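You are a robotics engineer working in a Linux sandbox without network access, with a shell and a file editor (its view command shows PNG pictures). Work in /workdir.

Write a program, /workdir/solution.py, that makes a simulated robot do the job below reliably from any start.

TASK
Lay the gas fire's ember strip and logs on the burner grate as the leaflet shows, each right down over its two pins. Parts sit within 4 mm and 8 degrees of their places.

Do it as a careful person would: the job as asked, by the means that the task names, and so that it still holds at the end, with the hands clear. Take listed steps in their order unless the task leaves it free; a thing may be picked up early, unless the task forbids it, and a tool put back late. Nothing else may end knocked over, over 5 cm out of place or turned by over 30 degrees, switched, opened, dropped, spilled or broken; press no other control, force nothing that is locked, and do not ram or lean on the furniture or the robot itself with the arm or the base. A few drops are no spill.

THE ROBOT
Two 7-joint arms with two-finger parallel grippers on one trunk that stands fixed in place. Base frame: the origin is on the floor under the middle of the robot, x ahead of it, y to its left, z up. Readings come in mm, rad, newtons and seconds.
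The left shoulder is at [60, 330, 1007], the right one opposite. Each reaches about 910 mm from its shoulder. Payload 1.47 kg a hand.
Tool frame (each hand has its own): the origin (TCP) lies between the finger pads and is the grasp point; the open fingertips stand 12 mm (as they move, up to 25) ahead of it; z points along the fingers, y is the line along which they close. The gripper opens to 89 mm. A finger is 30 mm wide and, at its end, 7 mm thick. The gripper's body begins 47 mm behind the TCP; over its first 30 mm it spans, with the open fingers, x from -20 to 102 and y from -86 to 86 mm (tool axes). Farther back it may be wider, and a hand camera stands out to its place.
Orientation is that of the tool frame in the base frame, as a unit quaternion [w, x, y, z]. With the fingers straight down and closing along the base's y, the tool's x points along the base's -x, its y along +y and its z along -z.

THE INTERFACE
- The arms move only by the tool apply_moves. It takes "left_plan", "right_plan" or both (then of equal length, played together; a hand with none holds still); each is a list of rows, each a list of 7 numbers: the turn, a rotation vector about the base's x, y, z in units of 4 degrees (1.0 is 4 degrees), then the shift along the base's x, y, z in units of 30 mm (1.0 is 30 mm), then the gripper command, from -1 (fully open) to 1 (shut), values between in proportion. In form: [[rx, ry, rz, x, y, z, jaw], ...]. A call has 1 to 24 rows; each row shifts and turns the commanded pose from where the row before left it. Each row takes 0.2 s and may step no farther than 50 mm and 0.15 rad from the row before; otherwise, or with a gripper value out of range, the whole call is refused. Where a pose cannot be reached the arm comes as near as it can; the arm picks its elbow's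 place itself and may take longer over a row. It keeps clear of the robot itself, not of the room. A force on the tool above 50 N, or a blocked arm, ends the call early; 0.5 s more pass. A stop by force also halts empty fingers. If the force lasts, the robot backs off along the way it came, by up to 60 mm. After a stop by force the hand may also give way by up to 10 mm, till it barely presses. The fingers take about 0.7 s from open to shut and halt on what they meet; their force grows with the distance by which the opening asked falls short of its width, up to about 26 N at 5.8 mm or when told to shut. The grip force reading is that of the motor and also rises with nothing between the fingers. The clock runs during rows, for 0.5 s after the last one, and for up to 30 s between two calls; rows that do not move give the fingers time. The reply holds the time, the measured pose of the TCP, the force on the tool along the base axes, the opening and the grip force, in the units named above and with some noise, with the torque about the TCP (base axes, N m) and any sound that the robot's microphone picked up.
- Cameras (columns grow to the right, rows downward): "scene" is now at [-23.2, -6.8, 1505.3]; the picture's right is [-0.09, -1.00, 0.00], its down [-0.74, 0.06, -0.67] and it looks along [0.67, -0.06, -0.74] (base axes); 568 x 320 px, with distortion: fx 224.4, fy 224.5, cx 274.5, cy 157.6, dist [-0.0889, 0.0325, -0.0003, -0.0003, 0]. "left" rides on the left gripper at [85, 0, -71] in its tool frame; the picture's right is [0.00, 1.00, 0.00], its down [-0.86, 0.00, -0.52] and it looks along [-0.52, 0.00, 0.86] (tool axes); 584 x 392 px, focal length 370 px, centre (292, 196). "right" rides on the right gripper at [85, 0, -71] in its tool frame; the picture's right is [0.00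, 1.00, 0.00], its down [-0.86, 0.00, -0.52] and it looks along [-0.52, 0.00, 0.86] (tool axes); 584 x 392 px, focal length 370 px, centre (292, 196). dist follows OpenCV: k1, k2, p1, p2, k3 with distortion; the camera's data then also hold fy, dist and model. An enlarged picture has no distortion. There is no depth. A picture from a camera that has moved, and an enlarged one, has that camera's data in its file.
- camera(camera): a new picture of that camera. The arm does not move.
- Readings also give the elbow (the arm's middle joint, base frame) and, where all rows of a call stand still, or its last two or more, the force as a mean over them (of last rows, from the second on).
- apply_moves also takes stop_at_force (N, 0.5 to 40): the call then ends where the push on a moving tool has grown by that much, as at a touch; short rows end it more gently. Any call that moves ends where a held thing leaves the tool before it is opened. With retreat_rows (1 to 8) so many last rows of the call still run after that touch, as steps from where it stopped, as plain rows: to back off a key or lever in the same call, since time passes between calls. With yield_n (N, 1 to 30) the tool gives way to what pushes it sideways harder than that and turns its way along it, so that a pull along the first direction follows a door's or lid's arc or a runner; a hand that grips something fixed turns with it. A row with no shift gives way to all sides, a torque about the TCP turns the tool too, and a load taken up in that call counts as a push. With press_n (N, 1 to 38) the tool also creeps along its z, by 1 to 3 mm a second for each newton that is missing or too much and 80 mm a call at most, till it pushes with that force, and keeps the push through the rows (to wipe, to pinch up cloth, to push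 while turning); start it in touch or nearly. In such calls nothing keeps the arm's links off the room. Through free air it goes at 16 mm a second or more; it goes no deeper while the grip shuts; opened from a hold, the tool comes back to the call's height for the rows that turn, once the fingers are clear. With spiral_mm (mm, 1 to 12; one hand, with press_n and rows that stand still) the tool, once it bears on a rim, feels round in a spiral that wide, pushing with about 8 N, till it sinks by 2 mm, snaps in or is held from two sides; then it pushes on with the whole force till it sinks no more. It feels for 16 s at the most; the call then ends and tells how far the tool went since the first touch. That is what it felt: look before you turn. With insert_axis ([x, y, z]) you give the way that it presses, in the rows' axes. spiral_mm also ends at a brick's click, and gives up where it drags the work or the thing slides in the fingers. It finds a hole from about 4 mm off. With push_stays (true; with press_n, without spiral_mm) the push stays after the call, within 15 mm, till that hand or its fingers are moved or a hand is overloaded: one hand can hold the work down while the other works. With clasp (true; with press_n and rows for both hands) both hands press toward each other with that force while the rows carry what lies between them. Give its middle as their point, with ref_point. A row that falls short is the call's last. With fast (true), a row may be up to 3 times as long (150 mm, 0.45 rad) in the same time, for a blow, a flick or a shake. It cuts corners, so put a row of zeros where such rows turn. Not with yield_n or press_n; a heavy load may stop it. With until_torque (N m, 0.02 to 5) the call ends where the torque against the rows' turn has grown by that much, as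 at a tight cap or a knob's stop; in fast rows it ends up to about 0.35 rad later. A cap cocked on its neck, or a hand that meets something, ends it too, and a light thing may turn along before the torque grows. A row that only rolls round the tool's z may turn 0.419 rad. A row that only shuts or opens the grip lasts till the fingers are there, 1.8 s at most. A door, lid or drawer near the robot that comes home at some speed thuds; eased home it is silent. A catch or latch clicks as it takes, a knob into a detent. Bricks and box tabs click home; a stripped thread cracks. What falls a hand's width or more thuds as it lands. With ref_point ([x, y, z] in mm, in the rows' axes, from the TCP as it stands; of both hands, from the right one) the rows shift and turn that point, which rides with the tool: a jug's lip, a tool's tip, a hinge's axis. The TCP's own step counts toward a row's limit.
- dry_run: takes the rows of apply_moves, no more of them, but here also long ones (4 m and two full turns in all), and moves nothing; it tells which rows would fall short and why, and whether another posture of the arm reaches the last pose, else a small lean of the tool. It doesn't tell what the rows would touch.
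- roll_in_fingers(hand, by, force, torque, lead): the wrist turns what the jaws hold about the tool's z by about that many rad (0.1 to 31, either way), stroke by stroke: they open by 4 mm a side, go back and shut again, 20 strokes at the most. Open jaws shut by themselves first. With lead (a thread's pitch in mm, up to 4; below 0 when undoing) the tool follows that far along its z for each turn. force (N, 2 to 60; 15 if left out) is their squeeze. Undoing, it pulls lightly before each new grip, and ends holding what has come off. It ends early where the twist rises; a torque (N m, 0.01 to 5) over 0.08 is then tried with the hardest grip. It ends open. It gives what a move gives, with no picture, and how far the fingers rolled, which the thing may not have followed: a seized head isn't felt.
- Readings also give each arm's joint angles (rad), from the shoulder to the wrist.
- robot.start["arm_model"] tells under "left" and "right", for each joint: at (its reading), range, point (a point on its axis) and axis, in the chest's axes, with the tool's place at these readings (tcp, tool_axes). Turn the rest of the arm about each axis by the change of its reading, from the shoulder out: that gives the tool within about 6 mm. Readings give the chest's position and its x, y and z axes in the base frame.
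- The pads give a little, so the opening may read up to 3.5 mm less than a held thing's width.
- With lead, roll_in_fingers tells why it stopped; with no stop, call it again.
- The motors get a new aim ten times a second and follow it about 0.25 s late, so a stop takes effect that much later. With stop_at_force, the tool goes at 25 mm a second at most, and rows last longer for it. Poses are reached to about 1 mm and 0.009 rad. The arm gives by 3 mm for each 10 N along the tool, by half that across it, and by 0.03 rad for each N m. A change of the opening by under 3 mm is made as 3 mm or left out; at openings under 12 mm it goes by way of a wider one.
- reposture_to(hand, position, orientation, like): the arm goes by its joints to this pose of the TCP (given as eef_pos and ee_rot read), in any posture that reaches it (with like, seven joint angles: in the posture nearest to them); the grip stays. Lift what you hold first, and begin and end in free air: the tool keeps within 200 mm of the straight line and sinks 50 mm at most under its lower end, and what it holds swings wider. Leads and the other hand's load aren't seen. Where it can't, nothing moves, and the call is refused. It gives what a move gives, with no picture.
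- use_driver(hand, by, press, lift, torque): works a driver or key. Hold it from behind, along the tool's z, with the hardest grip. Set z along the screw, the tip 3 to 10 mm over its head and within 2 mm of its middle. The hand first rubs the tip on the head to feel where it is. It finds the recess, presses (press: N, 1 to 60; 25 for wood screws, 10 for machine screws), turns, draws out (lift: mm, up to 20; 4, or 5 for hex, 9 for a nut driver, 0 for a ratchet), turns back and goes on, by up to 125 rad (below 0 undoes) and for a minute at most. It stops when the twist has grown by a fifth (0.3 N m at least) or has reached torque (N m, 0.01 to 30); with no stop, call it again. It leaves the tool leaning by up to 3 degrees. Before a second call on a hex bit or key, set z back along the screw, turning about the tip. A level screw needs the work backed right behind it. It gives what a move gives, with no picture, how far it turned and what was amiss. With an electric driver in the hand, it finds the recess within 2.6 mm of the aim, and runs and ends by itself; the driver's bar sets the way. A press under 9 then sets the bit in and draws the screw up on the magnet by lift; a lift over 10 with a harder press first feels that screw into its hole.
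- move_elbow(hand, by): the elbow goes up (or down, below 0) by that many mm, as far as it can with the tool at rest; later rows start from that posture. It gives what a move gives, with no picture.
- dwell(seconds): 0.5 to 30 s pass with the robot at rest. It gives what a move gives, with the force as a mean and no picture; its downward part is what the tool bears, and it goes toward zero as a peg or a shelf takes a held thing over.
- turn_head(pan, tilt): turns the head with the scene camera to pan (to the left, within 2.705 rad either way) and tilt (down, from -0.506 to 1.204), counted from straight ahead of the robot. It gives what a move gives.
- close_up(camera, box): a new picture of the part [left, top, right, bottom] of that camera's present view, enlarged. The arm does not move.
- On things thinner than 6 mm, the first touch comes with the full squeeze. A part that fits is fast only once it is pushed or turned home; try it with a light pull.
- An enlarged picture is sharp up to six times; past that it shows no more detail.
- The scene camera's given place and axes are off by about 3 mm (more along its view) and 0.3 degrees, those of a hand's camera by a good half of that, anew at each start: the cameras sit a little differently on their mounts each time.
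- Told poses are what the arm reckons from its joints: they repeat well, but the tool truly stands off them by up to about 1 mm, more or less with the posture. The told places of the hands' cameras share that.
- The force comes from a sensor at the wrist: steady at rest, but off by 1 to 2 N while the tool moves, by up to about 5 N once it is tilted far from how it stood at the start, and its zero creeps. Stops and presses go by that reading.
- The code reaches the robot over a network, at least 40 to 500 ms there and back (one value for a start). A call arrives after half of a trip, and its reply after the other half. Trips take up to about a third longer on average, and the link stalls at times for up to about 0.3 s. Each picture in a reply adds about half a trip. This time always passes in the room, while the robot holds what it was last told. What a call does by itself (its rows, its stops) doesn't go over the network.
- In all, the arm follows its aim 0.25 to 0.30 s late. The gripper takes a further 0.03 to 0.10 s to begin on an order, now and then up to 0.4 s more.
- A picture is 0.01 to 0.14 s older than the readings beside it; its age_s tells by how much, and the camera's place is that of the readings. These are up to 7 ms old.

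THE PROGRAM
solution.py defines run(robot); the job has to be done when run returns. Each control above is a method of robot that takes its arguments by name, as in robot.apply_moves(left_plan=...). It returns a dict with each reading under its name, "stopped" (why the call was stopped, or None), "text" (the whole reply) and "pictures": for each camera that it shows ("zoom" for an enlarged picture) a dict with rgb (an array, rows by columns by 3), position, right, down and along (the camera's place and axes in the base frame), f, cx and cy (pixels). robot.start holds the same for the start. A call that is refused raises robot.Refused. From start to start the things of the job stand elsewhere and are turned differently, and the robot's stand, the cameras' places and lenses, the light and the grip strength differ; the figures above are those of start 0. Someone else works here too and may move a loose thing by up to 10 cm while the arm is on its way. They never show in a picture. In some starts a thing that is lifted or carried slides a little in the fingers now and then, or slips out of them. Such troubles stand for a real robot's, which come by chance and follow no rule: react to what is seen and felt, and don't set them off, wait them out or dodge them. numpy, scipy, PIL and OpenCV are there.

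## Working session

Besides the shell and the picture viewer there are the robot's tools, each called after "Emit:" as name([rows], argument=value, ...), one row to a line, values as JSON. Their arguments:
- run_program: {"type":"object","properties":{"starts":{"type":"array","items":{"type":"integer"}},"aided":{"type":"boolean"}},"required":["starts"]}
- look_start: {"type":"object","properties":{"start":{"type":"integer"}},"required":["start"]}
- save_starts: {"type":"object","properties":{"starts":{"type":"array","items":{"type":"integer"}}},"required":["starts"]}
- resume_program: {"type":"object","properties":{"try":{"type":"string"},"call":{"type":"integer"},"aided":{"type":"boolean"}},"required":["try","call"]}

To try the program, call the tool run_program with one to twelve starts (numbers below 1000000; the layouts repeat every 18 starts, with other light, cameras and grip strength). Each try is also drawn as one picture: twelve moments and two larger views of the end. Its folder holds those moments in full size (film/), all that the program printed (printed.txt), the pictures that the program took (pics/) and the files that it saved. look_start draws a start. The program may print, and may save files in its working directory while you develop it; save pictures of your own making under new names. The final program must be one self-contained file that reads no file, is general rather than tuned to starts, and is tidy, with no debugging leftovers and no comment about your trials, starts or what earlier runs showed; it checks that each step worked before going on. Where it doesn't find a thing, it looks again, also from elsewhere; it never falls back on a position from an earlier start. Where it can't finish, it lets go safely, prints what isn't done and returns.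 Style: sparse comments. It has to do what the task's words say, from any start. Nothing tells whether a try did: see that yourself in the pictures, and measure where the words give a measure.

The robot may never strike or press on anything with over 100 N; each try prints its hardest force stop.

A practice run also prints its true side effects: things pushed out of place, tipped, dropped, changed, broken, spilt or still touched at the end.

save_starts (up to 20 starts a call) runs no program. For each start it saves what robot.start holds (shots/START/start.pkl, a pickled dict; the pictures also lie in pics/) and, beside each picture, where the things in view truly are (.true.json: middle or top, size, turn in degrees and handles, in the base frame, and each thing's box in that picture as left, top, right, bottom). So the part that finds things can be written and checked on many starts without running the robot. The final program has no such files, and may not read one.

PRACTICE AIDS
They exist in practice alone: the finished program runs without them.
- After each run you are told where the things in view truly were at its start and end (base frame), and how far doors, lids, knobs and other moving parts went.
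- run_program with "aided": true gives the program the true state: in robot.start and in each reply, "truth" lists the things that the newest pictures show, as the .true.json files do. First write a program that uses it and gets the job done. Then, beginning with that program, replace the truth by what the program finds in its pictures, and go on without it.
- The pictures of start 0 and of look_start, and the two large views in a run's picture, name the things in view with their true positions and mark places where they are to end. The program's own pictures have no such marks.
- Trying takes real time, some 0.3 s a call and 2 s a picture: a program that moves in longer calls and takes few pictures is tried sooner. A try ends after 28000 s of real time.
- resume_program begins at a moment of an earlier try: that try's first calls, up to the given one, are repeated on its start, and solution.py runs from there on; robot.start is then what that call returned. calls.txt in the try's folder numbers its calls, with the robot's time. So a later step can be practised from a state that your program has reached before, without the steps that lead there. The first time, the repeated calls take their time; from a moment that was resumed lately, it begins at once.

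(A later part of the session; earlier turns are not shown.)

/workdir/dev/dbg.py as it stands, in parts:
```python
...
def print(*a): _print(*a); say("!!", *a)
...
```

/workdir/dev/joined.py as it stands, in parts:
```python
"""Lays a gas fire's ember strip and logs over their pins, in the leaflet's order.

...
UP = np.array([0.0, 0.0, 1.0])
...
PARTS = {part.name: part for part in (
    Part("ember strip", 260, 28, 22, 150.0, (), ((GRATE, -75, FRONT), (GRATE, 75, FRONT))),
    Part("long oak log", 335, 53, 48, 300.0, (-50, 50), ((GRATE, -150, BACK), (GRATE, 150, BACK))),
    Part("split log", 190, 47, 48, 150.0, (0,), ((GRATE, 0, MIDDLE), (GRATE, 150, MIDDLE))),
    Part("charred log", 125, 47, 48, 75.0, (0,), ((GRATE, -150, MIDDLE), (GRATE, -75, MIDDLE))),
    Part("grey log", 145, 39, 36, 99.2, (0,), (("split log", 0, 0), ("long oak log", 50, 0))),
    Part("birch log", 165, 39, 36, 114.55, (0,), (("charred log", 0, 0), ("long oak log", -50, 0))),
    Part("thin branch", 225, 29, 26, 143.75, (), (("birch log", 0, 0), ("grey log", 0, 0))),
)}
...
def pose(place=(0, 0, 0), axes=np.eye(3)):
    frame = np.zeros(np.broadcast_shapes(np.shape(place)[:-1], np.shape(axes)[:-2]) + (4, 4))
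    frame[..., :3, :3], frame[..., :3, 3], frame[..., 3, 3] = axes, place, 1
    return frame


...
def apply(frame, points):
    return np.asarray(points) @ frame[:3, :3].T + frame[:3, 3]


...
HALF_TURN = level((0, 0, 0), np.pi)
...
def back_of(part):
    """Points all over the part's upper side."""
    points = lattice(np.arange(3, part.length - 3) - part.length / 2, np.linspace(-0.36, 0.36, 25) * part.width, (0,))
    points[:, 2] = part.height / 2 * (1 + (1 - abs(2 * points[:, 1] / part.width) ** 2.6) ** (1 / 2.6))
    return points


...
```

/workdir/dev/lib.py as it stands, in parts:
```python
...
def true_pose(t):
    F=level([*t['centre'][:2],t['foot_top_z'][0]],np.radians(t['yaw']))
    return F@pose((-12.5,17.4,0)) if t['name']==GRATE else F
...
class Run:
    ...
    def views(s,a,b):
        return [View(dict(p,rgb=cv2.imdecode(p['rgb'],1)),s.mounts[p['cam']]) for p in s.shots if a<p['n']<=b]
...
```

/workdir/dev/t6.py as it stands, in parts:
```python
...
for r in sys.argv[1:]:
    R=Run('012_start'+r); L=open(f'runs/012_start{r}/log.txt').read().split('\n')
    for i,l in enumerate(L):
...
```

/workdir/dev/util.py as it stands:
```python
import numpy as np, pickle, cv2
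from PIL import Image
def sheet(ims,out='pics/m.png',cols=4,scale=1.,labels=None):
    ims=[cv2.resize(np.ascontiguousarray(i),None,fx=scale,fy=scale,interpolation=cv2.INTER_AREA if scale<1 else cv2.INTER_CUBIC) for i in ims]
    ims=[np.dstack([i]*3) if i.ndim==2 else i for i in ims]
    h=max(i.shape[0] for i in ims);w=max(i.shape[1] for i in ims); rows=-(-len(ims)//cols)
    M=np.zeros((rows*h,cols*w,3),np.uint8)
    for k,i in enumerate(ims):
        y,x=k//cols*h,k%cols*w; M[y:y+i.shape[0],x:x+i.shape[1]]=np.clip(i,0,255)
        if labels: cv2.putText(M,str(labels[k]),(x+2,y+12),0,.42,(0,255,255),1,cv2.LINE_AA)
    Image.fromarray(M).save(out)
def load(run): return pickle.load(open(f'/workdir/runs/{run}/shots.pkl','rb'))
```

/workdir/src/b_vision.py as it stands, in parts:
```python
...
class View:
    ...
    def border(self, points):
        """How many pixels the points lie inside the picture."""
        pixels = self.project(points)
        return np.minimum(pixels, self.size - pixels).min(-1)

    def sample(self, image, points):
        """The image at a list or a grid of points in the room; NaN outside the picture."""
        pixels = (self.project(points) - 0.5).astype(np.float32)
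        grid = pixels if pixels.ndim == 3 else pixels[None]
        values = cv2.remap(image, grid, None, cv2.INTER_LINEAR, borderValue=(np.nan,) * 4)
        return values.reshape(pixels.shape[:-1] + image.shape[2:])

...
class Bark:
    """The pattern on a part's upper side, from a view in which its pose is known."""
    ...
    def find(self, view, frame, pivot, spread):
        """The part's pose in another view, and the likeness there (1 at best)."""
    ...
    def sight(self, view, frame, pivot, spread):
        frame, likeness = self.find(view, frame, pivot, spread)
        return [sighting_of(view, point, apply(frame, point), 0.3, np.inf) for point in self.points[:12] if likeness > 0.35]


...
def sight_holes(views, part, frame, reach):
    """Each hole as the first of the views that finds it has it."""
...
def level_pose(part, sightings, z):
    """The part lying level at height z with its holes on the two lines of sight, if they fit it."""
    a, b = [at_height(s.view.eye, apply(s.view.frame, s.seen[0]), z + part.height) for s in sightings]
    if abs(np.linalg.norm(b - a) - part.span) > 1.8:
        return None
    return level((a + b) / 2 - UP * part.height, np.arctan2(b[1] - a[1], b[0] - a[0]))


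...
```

```bash
cd /workdir; sed -i 's/sighting_of(view, point, apply(frame, point), 0.3, np.inf)/sighting_of(view, point, apply(frame, point), 0.7, np.inf)/' src/b_vision.py; cat > dev/t7.py <<'E'
from lib import *
ims=[];lab=[]
for name in ('thin branch','ember strip'):
    part=PARTS[name]; items=[]
    def add(R,V,tag):
        F=true_pose(V[-1].data['truth'][name]); F[2,3]=740
        S=sight_holes(V,part,F,8); F=level_pose(part,S,740) if len(S)==2 else F
        v=max(V,key=lambda v:v.border(apply(F,back_of(part))).min()); items.append((v,F,tag))
    for r in (0,2,4,7,9,11,13):
        R=Run(f'012_start{r}'); add(R,R.views(5,14)[:8],r)
    if name=='thin branch':
        for r in (8,1,12):
            R=Run(f'013_start{r}'); c=pickle.load(open(f'runs/013_start{r}/cases.pkl','rb'))[0]; add(R,R.views(*c['views'])[:1],f'm{r}')
    for v,F,tag in items:
        g=np.stack(np.meshgrid(np.arange(-140,140,.35),np.arange(22,-22,-.35),[part.height]),-1)[:,:,0]
        ims.append(np.nan_to_num((v.sample(v.rgb,apply(F,g))/255)**.7*300)); lab.append(tag)
        B=Bark(part,v,F); row=[]
        for w,G,_ in items:
            s=[B.find(w,H,H@pose(UP*part.height/2),np.array([.5,.3,.3,.03,.002,.002]))[1] for H in (G,G@HALF_TURN)]
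            row.append('%.2f/%.2f'%(max(s),min(s)))
        print(tag,*row)
sheet(ims,cols=2,labels=lab)
E
python3 dev/t7.py
```

```text
0 1.00/0.11 0.76/0.28 0.68/0.24 0.26/0.17 0.79/0.19 0.71/0.31 0.33/0.24 0.68/0.22 0.33/0.21 0.32/0.26
2 0.75/0.17 1.00/0.32 0.54/0.09 0.32/0.25 0.74/0.24 0.83/0.36 0.37/0.27 0.79/0.34 0.34/0.33 0.30/0.10
4 0.67/0.22 0.54/0.18 1.00/0.23 0.33/0.14 0.82/0.16 0.46/0.17 0.39/0.24 0.47/0.19 0.20/0.18 0.27/0.21
7 0.28/0.24 0.38/0.24 0.30/0.23 1.00/0.21 0.25/0.25 0.39/0.22 0.86/0.17 0.38/0.26 0.32/0.26 0.29/0.19
9 0.79/0.17 0.74/0.25 0.79/0.21 0.30/0.22 1.00/0.17 0.65/0.28 0.33/0.24 0.67/0.25 0.29/0.18 0.33/0.27
11 0.64/0.34 0.82/0.35 0.41/0.14 0.44/0.22 0.60/0.27 1.00/0.41 0.46/0.23 0.91/0.42 0.44/0.37 0.27/0.08
13 0.21/0.17 0.31/0.22 0.37/0.24 0.86/0.29 0.27/0.25 0.40/0.21 1.00/0.25 0.36/0.25 0.34/0.25 0.32/0.20
m8 0.61/0.38 0.77/0.39 0.40/0.19 0.43/0.25 0.62/0.25 0.91/0.44 0.43/0.27 1.00/0.46 0.47/0.41 0.30/0.14
m1 0.38/0.31 0.40/0.34 0.33/0.21 0.43/0.28 0.28/0.19 0.48/0.37 0.33/0.23 0.51/0.42 1.00/0.38 0.42/0.36
m12 0.30/0.23 0.26/0.24 0.33/0.22 0.25/0.13 0.24/0.16 0.26/0.12 0.25/0.18 0.24/0.18 0.45/0.23 1.00/0.28
0 1.00/0.25 0.88/0.25 0.88/0.26 0.80/0.19 0.69/0.20 0.00/0.00 0.80/0.26
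2 0.90/0.28 1.00/0.26 0.83/0.30 0.77/0.20 0.70/0.20 0.00/0.00 0.83/0.26
4 0.93/0.26 0.84/0.26 1.00/0.26 0.88/0.22 0.66/0.22 0.00/0.00 0.81/0.25
7 0.91/0.16 0.84/0.19 0.92/0.12 1.00/0.18 0.61/0.23 0.00/0.00 0.82/0.26
9 0.90/0.22 0.85/0.22 0.80/0.25 0.70/0.19 1.00/0.23 0.00/0.00 0.77/0.22/workdir/dev/joined.py:311: RuntimeWarning: Mean of empty slice.
  middle = self.points.mean(0)
numpy/_core/_methods.py:136: RuntimeWarning: invalid value encountered in divide
  ret = um.true_divide(
Traceback (most recent call last):
  File "/workdir/dev/t7.py", line 19, in <module>
    s=[B.find(w,H,H@pose(UP*part.height/2),np.array([.5,.3,.3,.03,.002,.002]))[1] for H in (G,G@HALF_TURN)]
       ~~~~~~^^^^^^^^^^^^^^^^^^^^^^^^^^^^^^^^^^^^^^^^^^^^^^^^^^^^^^^^^^^^^^^^^
  File "/workdir/dev/joined.py", line 313, in find
    known = unit(self.view.sample(self.view.grain(apply(self.frame, middle), coarseness), apply(self.frame, self.points)))
                 ~~~~~~~~~~~~~~~~^^^^^^^^^^^^^^^^^^^^^^^^^^^^^^^^^^^^^^^^^^^^^^^^^^^^^^^^^^^^^^^^^^^^^^^^^^^^^^^^^^^^^^^^
  File "/workdir/dev/joined.py", line 211, in sample
    values = cv2.remap(image, grid, None, cv2.INTER_LINEAR, borderValue=(np.nan,) * 4)
cv2.error: OpenCV(4.12.0) /io/opencv/modules/imgproc/src/imgwarp.cpp:1703: error: (-215:Assertion failed) !_map1.empty() in function 'remap'
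```

View /workdir/pics/m.png

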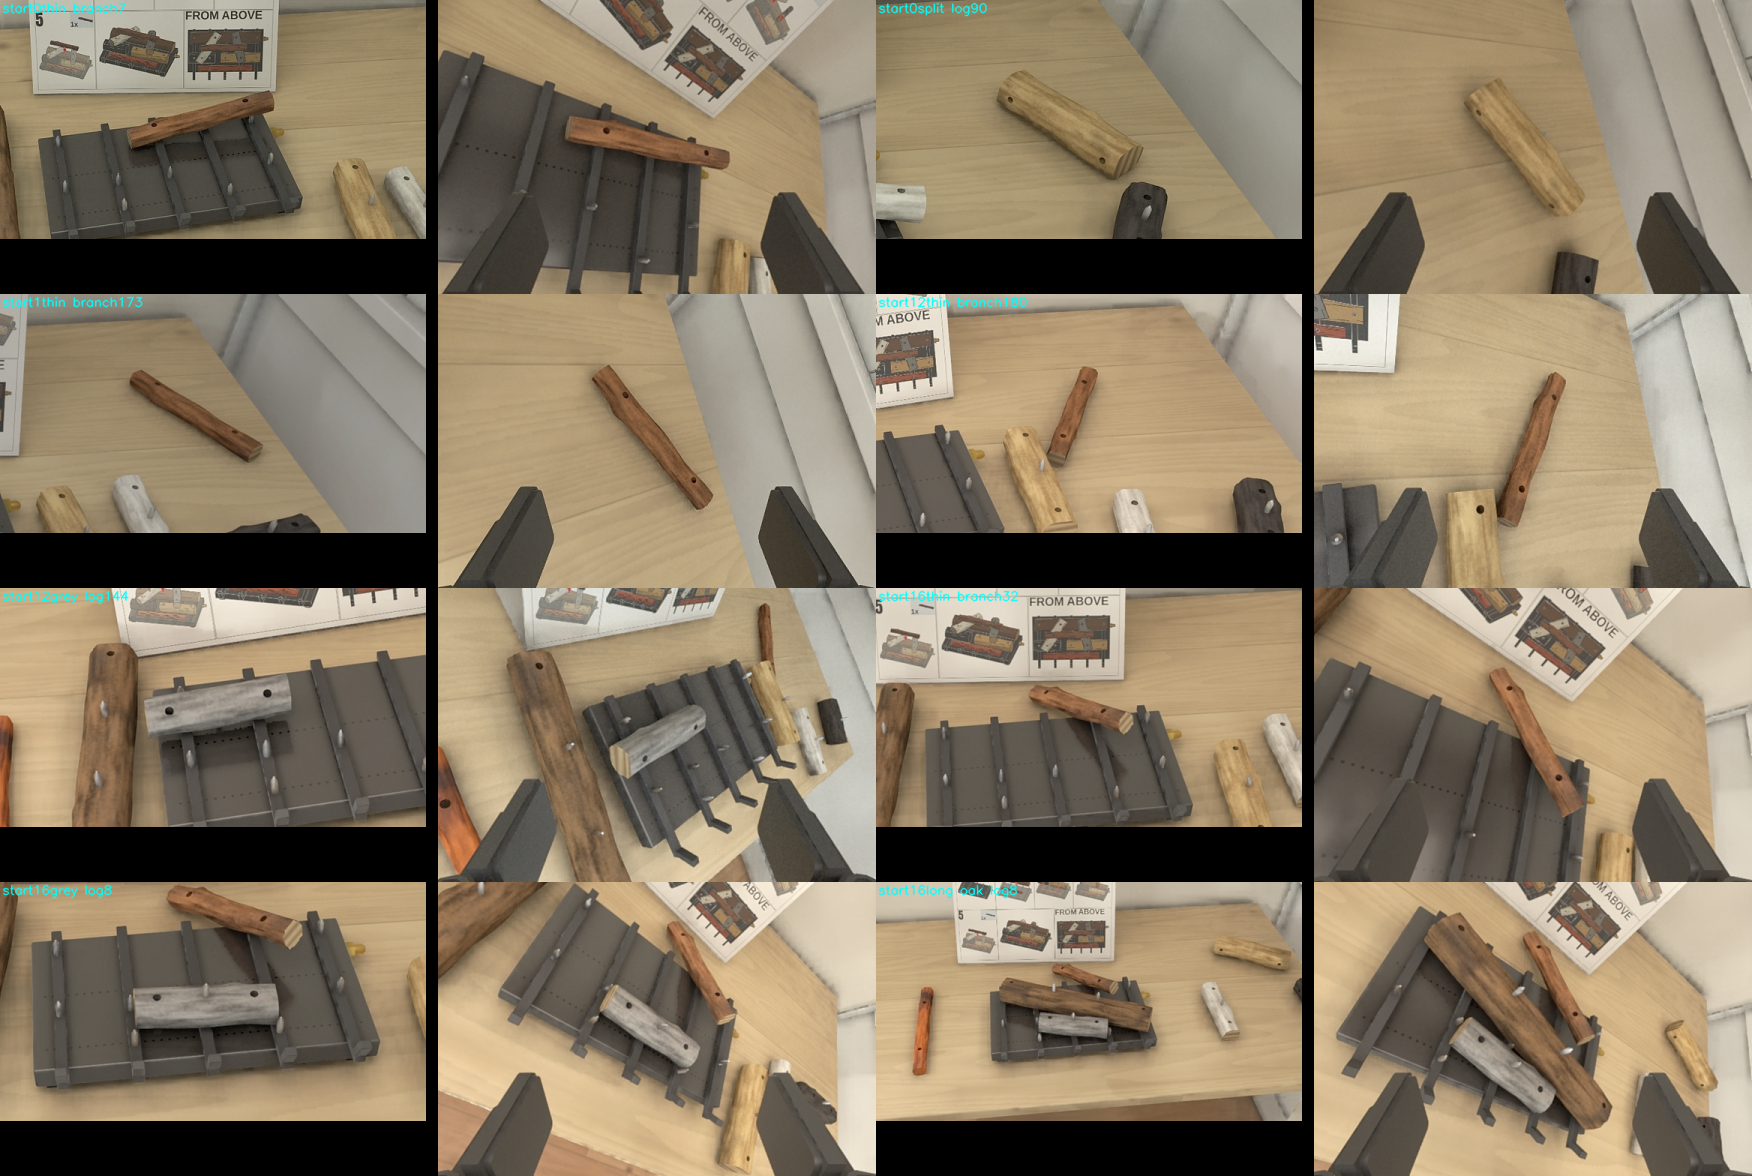

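```bash
cd /workdir && ls -la . src dev && wc -l src/*.py dev/*.py && cat build.py
```

```text
.:
total 100
drwxr-xr-x  8 agent agent  4096 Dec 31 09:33 .
drwxr-xr-x 22 root  root   4096 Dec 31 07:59 ..
-rw-r--r--  1 agent agent   379 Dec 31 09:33 build.py
drwxr-xr-x  2 agent agent  4096 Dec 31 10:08 dev
-rw-r--r--  1 agent agent   535 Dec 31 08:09 mont.py
drwxr-xr-x  2 agent agent  4096 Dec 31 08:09 pics
drwxr-xr-x 46 agent agent  4096 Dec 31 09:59 runs
drwxr-xr-x 20 agent agent  4096 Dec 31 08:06 shots
-rw-r--r--  1 agent agent 57179 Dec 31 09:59 solution.py
drwxr-xr-x  2 agent agent  4096 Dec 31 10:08 src
drwxr-xr-x  3 agent agent  4096 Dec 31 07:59 start0

dev:
total 196
drwxr-xr-x 2 agent agent  4096 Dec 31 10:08 .
drwxr-xr-x 8 agent agent  4096 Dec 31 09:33 ..
-rw-r--r-- 1 agent agent  2241 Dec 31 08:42 a1.py
-rw-r--r-- 1 agent agent  3921 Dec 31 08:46 a2.py
-rw-r--r-- 1 agent agent   840 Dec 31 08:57 a3.py
-rw-r--r-- 1 agent agent   867 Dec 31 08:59 a4.py
-rw-r--r-- 1 agent agent  1559 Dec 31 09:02 a5.py
-rw-r--r-- 1 agent agent  5362 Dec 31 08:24 base0.py
-rw-r--r-- 1 agent agent   272 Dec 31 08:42 cal10.npy
-rw-r--r-- 1 agent agent  3206 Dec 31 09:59 dbg.py
-rw-r--r-- 1 agent agent  1577 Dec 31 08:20 e1.py
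-rw-r--r-- 1 agent agent  1730 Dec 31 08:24 e2.py
-rw-r--r-- 1 agent agent  1092 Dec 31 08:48 e3.py
-rw-r--r-- 1 agent agent   707 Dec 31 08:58 e4.py
-rw-r--r-- 1 agent agent  3890 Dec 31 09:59 e5.py
-rw-r--r-- 1 agent agent 54216 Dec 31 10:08 joined.py
-rw-r--r-- 1 agent agent  1502 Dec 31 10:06 lib.py
-rw-r--r-- 1 agent agent  6026 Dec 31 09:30 room.pkl
-rw-r--r-- 1 agent agent   708 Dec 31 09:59 st.py
-rw-r--r-- 1 agent agent  1501 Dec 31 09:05 t1.py
-rw-r--r-- 1 agent agent  1708 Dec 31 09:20 t2.py
-rw-r--r-- 1 agent agent   740 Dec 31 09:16 t3.py
-rw-r--r-- 1 agent agent  1514 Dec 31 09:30 t4.py
-rw-r--r-- 1 agent agent   480 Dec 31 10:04 t5.py
-rw-r--r-- 1 agent agent  1270 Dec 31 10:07 t6.py
-rw-r--r-- 1 agent agent  1149 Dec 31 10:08 t7.py
-rw-r--r-- 1 agent agent 22264 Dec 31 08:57 truth.pkl
-rw-r--r-- 1 agent agent   769 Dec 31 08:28 util.py
-rw-r--r-- 1 agent agent  2364 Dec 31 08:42 vis0.py

src:
total 68
drwxr-xr-x 2 agent agent  4096 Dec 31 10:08 .
drwxr-xr-x 8 agent agent  4096 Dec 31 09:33 ..
-rw-r--r-- 1 agent agent  6216 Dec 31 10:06 a_kit.py
-rw-r--r-- 1 agent agent 19940 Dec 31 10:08 b_vision.py
-rw-r--r-- 1 agent agent  7127 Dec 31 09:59 c_rig.py
-rw-r--r-- 1 agent agent 12043 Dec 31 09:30 d_plan.py
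-rw-r--r-- 1 agent agent  8890 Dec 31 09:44 e_job.py
   173 src/a_kit.py
   388 src/b_vision.py
   161 src/c_rig.py
   208 src/d_plan.py
   187 src/e_job.py
    37 dev/a1.py
    67 dev/a2.py
    16 dev/a3.py
    13 dev/a4.py
    26 dev/a5.py
   106 dev/base0.py
    52 dev/dbg.py
    38 dev/e1.py
    29 dev/e2.py
    22 dev/e3.py
    13 dev/e4.py
    62 dev/e5.py
  1117 dev/joined.py
    25 dev/lib.py
    14 dev/st.py
    24 dev/t1.py
    30 dev/t2.py
    13 dev/t3.py
    25 dev/t4.py
     9 dev/t5.py
    17 dev/t6.py
    22 dev/t7.py
    12 dev/util.py
    47 dev/vis0.py
  2953 total
import glob,sys
s=''.join(open(f).read() for f in sorted(glob.glob('/workdir/src/*.py')))
if sys.argv[1:]==['final']: s=''.join(l for l in s.splitlines(True) if '#DBG' not in l)
else: s+=open('/workdir/dev/dbg.py').read()+''.join(open(f).read() for f in sys.argv[1:])
compile(s,'solution.py','exec'); open('/workdir/solution.py','w').write(s); print(len(s.splitlines()),'lines')
```

```bash
cd /workdir && cat src/a_kit.py src/c_rig.py
```

```text
"""Lays a gas fire's ember strip and logs over their pins, in the leaflet's order.

Lengths are in mm. A part's frame lies in the middle of its underside, with x along it and z up.
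The grate's lies on the table under the middle of the pan, with x toward the gas inlet and y away
from the prongs.
"""
import itertools
from collections import namedtuple
from functools import lru_cache

import cv2
import numpy as np
from scipy.optimize import least_squares
from scipy.spatial.transform import Rotation

TABLE_Z = 740.0
UP = np.array([0.0, 0.0, 1.0])
SIDE = {"left": 1.0, "right": -1.0}

HOLE_RADIUS = 4.4
PIN_HEIGHT = 19.0
BAR_TOP = 50.0
BACK, MIDDLE, FRONT = 63.3, -32.7, -82.7
GRATE = "burner grate"

# span: between its holes; studs: x of the pins that it carries; pins: (carrier, x, y) of those that it goes over
Part = namedtuple("Part", "name length width height span studs pins")
PARTS = {part.name: part for part in (
    Part("ember strip", 260, 28, 22, 150.0, (), ((GRATE, -75, FRONT), (GRATE, 75, FRONT))),
    Part("long oak log", 335, 53, 48, 300.0, (-50, 50), ((GRATE, -150, BACK), (GRATE, 150, BACK))),
    Part("split log", 190, 47, 48, 150.0, (0,), ((GRATE, 0, MIDDLE), (GRATE, 150, MIDDLE))),
    Part("charred log", 125, 47, 48, 75.0, (0,), ((GRATE, -150, MIDDLE), (GRATE, -75, MIDDLE))),
    Part("grey log", 145, 39, 36, 99.2, (0,), (("split log", 0, 0), ("long oak log", 50, 0))),
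    Part("birch log", 165, 39, 36, 114.55, (0,), (("charred log", 0, 0), ("long oak log", -50, 0))),
    Part("thin branch", 225, 29, 26, 143.75, (), (("birch log", 0, 0), ("grey log", 0, 0))),
)}

# Mean and spread of (log green, log red/green, log green/blue), counted from the table top's.
COLOURS = {
    "ember strip": ((-0.69, 0.56, 0.34), (0.35, 0.11, 0.17)),
    "long oak log": ((-0.74, 0.15, 0.06), (0.22, 0.045, 0.07)),
    "split log": ((-0.02, 0.06, 0.14), (0.17, 0.035, 0.045)),
    "charred log": ((-1.12, -0.08, -0.24), (0.22, 0.03, 0.04)),
    "grey log": ((-0.37, -0.11, -0.25), (0.22, 0.03, 0.04)),
    "birch log": ((0.26, -0.13, -0.23), (0.19, 0.03, 0.04)),
    "thin branch": ((-0.71, 0.29, 0.13), (0.24, 0.055, 0.07)),
    GRATE: ((-0.86, -0.12, -0.23), (0.24, 0.03, 0.06)),
    "table": ((0.0, 0.0, 0.0), (0.11, 0.022, 0.025)),
    "shadow": ((-0.35, 0.02, 0.0), (0.25, 0.035, 0.04)),
}


# ---------------------------------------------------------------- geometry

def unit(v):
    return v / (np.linalg.norm(v, axis=-1, keepdims=True) + 1e-12)


def rot(vector):
    return Rotation.from_rotvec(vector).as_matrix()


def rotvec(matrix):
    return Rotation.from_matrix(matrix).as_rotvec()


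def pose(place=(0, 0, 0), axes=np.eye(3)):
    frame = np.zeros(np.broadcast_shapes(np.shape(place)[:-1], np.shape(axes)[:-2]) + (4, 4))
    frame[..., :3, :3], frame[..., :3, 3], frame[..., 3, 3] = axes, place, 1
    return frame


def twist(six):
    return pose(six[..., :3], rot(six[..., 3:]))


def level(place, yaw):
    return pose(place, rot(UP * yaw))


def yaw_of(frame):
    return np.arctan2(frame[1, 0], frame[0, 0])


def wrap(angle):
    return (angle + np.pi) % (2 * np.pi) - np.pi


def shifted(frame, by):
    return pose(by) @ frame


def apply(frame, points):
    return np.asarray(points) @ frame[:3, :3].T + frame[:3, 3]


def apply_all(frames, points):
    return points @ frames[:, :3, :3].transpose(0, 2, 1) + frames[:, None, :3, 3]


def local(frame, points):
    return (np.asarray(points) - frame[:3, 3]) @ frame[:3, :3]


def lattice(*axes):
    return np.array(list(itertools.product(*axes)), float)


def tool_axes(heading, pitch=0.0, roll=0.0):
    """Fingers down, the camera toward heading; pitch lifts the camera's side, roll is about the heading."""
    return rot(UP * heading) @ rot([roll, 0, 0]) @ rot([0, -pitch, 0]) @ np.diag([1.0, -1.0, -1.0])


HALF_TURN = level((0, 0, 0), np.pi)
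CORNERS = lattice((-1, 1), (-1, 1), (-1, 1))

# A box whose edges along x are rounded.
Solid = namedtuple("Solid", "frame half radius", defaults=(0.0,))


def distance(solids, points):
    nearest = np.full(points.shape[:-1], np.inf)
    for frame, half, radius in solids:
        x, y, z = np.moveaxis(np.abs(local(frame, points)) - half + (0, radius, radius), -1, 0)
        across = np.hypot(np.maximum(y, 0), np.maximum(z, 0)) + np.minimum(np.maximum(y, z), 0) - radius
        nearest = np.minimum(nearest, np.maximum(x, across))
    return nearest


def pin_solid(frame, x, y, z):
    return Solid(frame @ pose((x, y, z + PIN_HEIGHT / 2)), np.array([3.5, 3.5, PIN_HEIGHT / 2]))


def grate_body(frame):
    solids = [Solid(frame @ pose((0, 0, 27.3)), np.array([178.8, 99.1, 12.0]))]
    for x in (-150, -75, 0, 75, 150):
        solids.append(Solid(frame @ pose((x, -11.65, 44.5)), np.array([5.6, 114.55, 5.2])))
        solids.append(Solid(frame @ pose((x, -126.5, 60.2), rot([0.44, 0, 0])), np.array([5.65, 4.15, 16.0])))
    return solids


def solids_of(name, frame):
    if name == GRATE:
        pins = [pin[1:] for part in PARTS.values() for pin in part.pins if pin[0] == GRATE]
        inlet = Solid(frame @ pose((192, 58, 26)), np.array([13.0, 10.0, 10.0]))
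        return grate_body(frame) + [inlet] + [pin_solid(frame, x, y, BAR_TOP) for x, y in pins]
    part = PARTS[name]
    half = np.array([part.length, part.width, part.height]) / 2
    body = Solid(frame @ pose(UP * half[2]), half, 0.7 * half.min())
    return [body] + [pin_solid(frame, x, 0, part.height) for x in part.studs]


def holes_of(part):
    return lattice((-part.span / 2, part.span / 2), (0,), (part.height,))


def spine_of(part, count):
    return lattice(np.linspace(-0.5, 0.5, count) * part.length, (0,), (part.height / 2,))


def skin_of(part):
    around = np.arange(16) * np.pi / 8
    ring = np.stack([0 * around, np.cos(around) * part.width / 2, np.sin(around) * part.height / 2], 1)
    return (spine_of(part, part.length // 10)[:, None] + ring).reshape(-1, 3)


def back_of(part):
    """Points all over the part's upper side."""
    points = lattice(np.arange(3, part.length - 3) - part.length / 2, np.linspace(-0.36, 0.36, 25) * part.width, (0,))
    points[:, 2] = part.height / 2 * (1 + (1 - abs(2 * points[:, 1] / part.width) ** 2.6) ** (1 / 2.6))
    return points



# ---------------------------------------------------------------- the robot

FULL_OPENING = 88.8
HAND_CAMERA = pose((85, 0, -71), rot([0, -0.544, 0]) @ rot([0, 0, np.pi / 2]))


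class Setback(Exception):
    """A step didn't work."""


def shoulder(hand):
    return np.array([60.0, 330.0 * SIDE[hand], 1007.0])


def spare_reach(hand, tools):
    """How much farther the arm could stretch at these tool poses."""
    along = tools[..., :3, 2]
    back = shoulder(hand) - (tools[..., :3, 3] - 247 * along)
    axial = (back * along).sum(-1)
    return 644 - np.hypot(np.linalg.norm(back - axial[..., None] * along, axis=-1) - 76, axial)


def outward(hand, point):
    return unit((point - shoulder(hand)) * (1, 1, 0))


def drawn_in(hand, tool):
    while spare_reach(hand, tool) < 0 and np.linalg.norm((tool[:3, 3] - shoulder(hand))[:2]) > 300:
        tool = shifted(tool, -3 * outward(hand, tool[:3, 3]))
    return tool


def backed(tool, by):
    return tool @ pose((0, 0, -by))


def finger_reach(opening):
    return np.sqrt(55.0 ** 2 - (opening / 2 - 8.9) ** 2) - 30.0


class Arm:
    def __init__(self, model, chest):
        self.at, self.axes = np.array(model["at"]), unit(np.array(model["axis"]))
        self.points = np.array(model["point"]) + chest
        self.tool = pose(np.array(model["tcp"]) + chest, np.array(model["tool_axes"]).T)

    def forward(self, angles):
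        frame, points, axes = np.eye(4), [], []
        for point, axis, turn in zip(self.points, self.axes, rot(self.axes * (angles - self.at)[:, None])):
            points.append(apply(frame, point))
            axes.append(frame[:3, :3] @ axis)
            frame = frame @ pose(point - turn @ point, turn)
        return frame @ self.tool, np.array(points), np.array(axes)

    def posture(self, target):
        """Joint angles for this tool pose, with the elbow up and the forearm untwisted."""
        angles, stiffness = np.array([0, 0.5, 0, 1.4, 0, 1.2, 0]), np.array([0.05, 0, 1, 0, 0.5, 0, 0])
        for step in range(80):
            tool, points, axes = self.forward(angles)
            error = np.r_[(target - tool)[:3, 3] / 300, rotvec(target[:3, :3] @ tool[:3, :3].T)]
            jacobian = np.vstack([np.cross(axes, tool[:3, 3] - points).T / 300, axes.T])
            change = jacobian.T @ np.linalg.solve(jacobian @ jacobian.T + 1e-3 * np.eye(6), error)
            if step < 60:
                idle = np.linalg.svd(jacobian)[2][-1]
                change -= 0.5 * idle * (idle @ (stiffness * angles))
            angles = angles + change * min(1, 0.3 / (abs(change).max() + 1e-9))
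            angles[3] = max(angles[3], 0.45)
        angles[6] = wrap(angles[6])
        return angles


class Rig:
    """The robot with its latest readings, what it was last told, and its cameras' errors."""

    SWING_HEIGHT = TABLE_Z + 250

    def __init__(self, robot):
        self.robot, self.state = robot, robot.start
        self.arms = {hand: Arm(robot.start["arm_model"][hand], robot.start["chest position"]) for hand in SIDE}
        self.aims = {hand: self.tool(hand) for hand in SIDE}
        self.openings = dict.fromkeys(SIDE, FULL_OPENING)
        self.mounts = {camera: np.zeros(6) for camera in ("scene", *SIDE)}
        self.overview = None

    def tool(self, hand):
        w, x, y, z = self.state[hand + "_ee_rot"]
        return pose(self.state[hand + "_eef_pos"], Rotation.from_quat([x, y, z, w]).as_matrix())

    def opening(self, hand):
        return self.state[hand + "_opening"]

    def move(self, hand, path=(), opening=None, stride=40.0, rest=0, **options):
        """Goes straight from pose to pose, at most stride in a row; gives why it was stopped, or None."""
        if opening is not None:
            self.openings[hand] = min(opening, FULL_OPENING)
        jaw, rows = float(1 - 2 * self.openings[hand] / FULL_OPENING), []
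        for target in path:
            shift, turn = (target - self.aims[hand])[:3, 3], rotvec(target[:3, :3] @ self.aims[hand][:3, :3].T)
            count = int(max(np.linalg.norm(shift) / stride, np.linalg.norm(turn) / 0.14)) + 1
            rows += [(np.r_[np.degrees(turn) / 4, shift / 30] / count).tolist() + [jaw]] * count
            self.aims[hand] = target
        rows += [[0.0] * 6 + [jaw]] * rest
        for first in range(0, len(rows), 24):
            self.state = self.robot.apply_moves(**{hand + "_plan": rows[first:first + 24]}, **options)
            if self.state["stopped"]:
                self.aims[hand] = self.tool(hand)
                return self.state["stopped"]
        return None

    def lag(self, hand):
        return np.linalg.norm((self.tool(hand) - self.aims[hand])[:3, 3])

    def go(self, hand, path, **options):
        stopped = self.move(hand, path, **options)
        if not stopped and self.lag(hand) > 5:
            stopped = self.move(hand, rest=3)
        if stopped or self.lag(hand) > 5:
            self.aims[hand] = self.tool(hand)
            raise Setback(f"the {hand} hand didn't arrive: {stopped or 'out of reach'}")

    def raised(self, hand, tool):
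        return drawn_in(hand, shifted(tool, UP * max(0, self.SWING_HEIGHT - tool[2, 3])))

    def swing(self, hand, target):
        """Goes to target over the top of everything, and arrives in an easy posture."""
        if self.tool(hand)[2, 3] < self.SWING_HEIGHT - 10:
            self.move(hand, [self.raised(hand, self.tool(hand))])
        above = self.raised(hand, target)
        x, y, z, w = Rotation.from_matrix(above[:3, :3]).as_quat().tolist()
        try:
            self.state = self.robot.reposture_to(hand=hand, position=above[:3, 3].tolist(), orientation=[w, x, y, z],
                                                 like=self.arms[hand].posture(above).tolist())
            self.aims[hand] = self.tool(hand) if self.state["stopped"] else above
        except self.robot.Refused:
            self.move(hand, [above])

    def park(self, hand):
        aside = pose((260, 560 * SIDE[hand], 1020), tool_axes(0.87 * SIDE[hand], 0.09))
        if np.linalg.norm((self.tool(hand) - aside)[:3, 3]) > 10:
            self.swing(hand, aside)

    def look(self, camera):
        return View(self.robot.camera(camera=camera)["pictures"][camera], self.mounts[camera])

    def zoom(self, camera, whole, points, margin=0.0):
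        """An enlarged view of the points, of which whole is the camera's present view."""
        pixels = whole.project((np.reshape(points, (-1, 1, 3)) + margin * CORNERS).reshape(-1, 3))
        low = np.clip(pixels.min(0), 0, whole.size - 16)
        box = np.r_[low, np.clip(pixels.max(0), low + 16, whole.size)].tolist()
        return View(self.robot.close_up(camera=camera, box=box)["pictures"]["zoom"], self.mounts[camera])

    def face_table(self):
        self.state = self.robot.turn_head(pan=-0.1, tilt=0.8)
        self.state = self.robot.dwell(seconds=0.5)
        self.overview = self.look("scene")

    def table_views(self):
        return [self.zoom("scene", self.overview, middle + CORNERS * (165, 195, 0))
                for middle in lattice((590, 890), (-640, -280, 80, 440), (TABLE_Z + 20,))]
```

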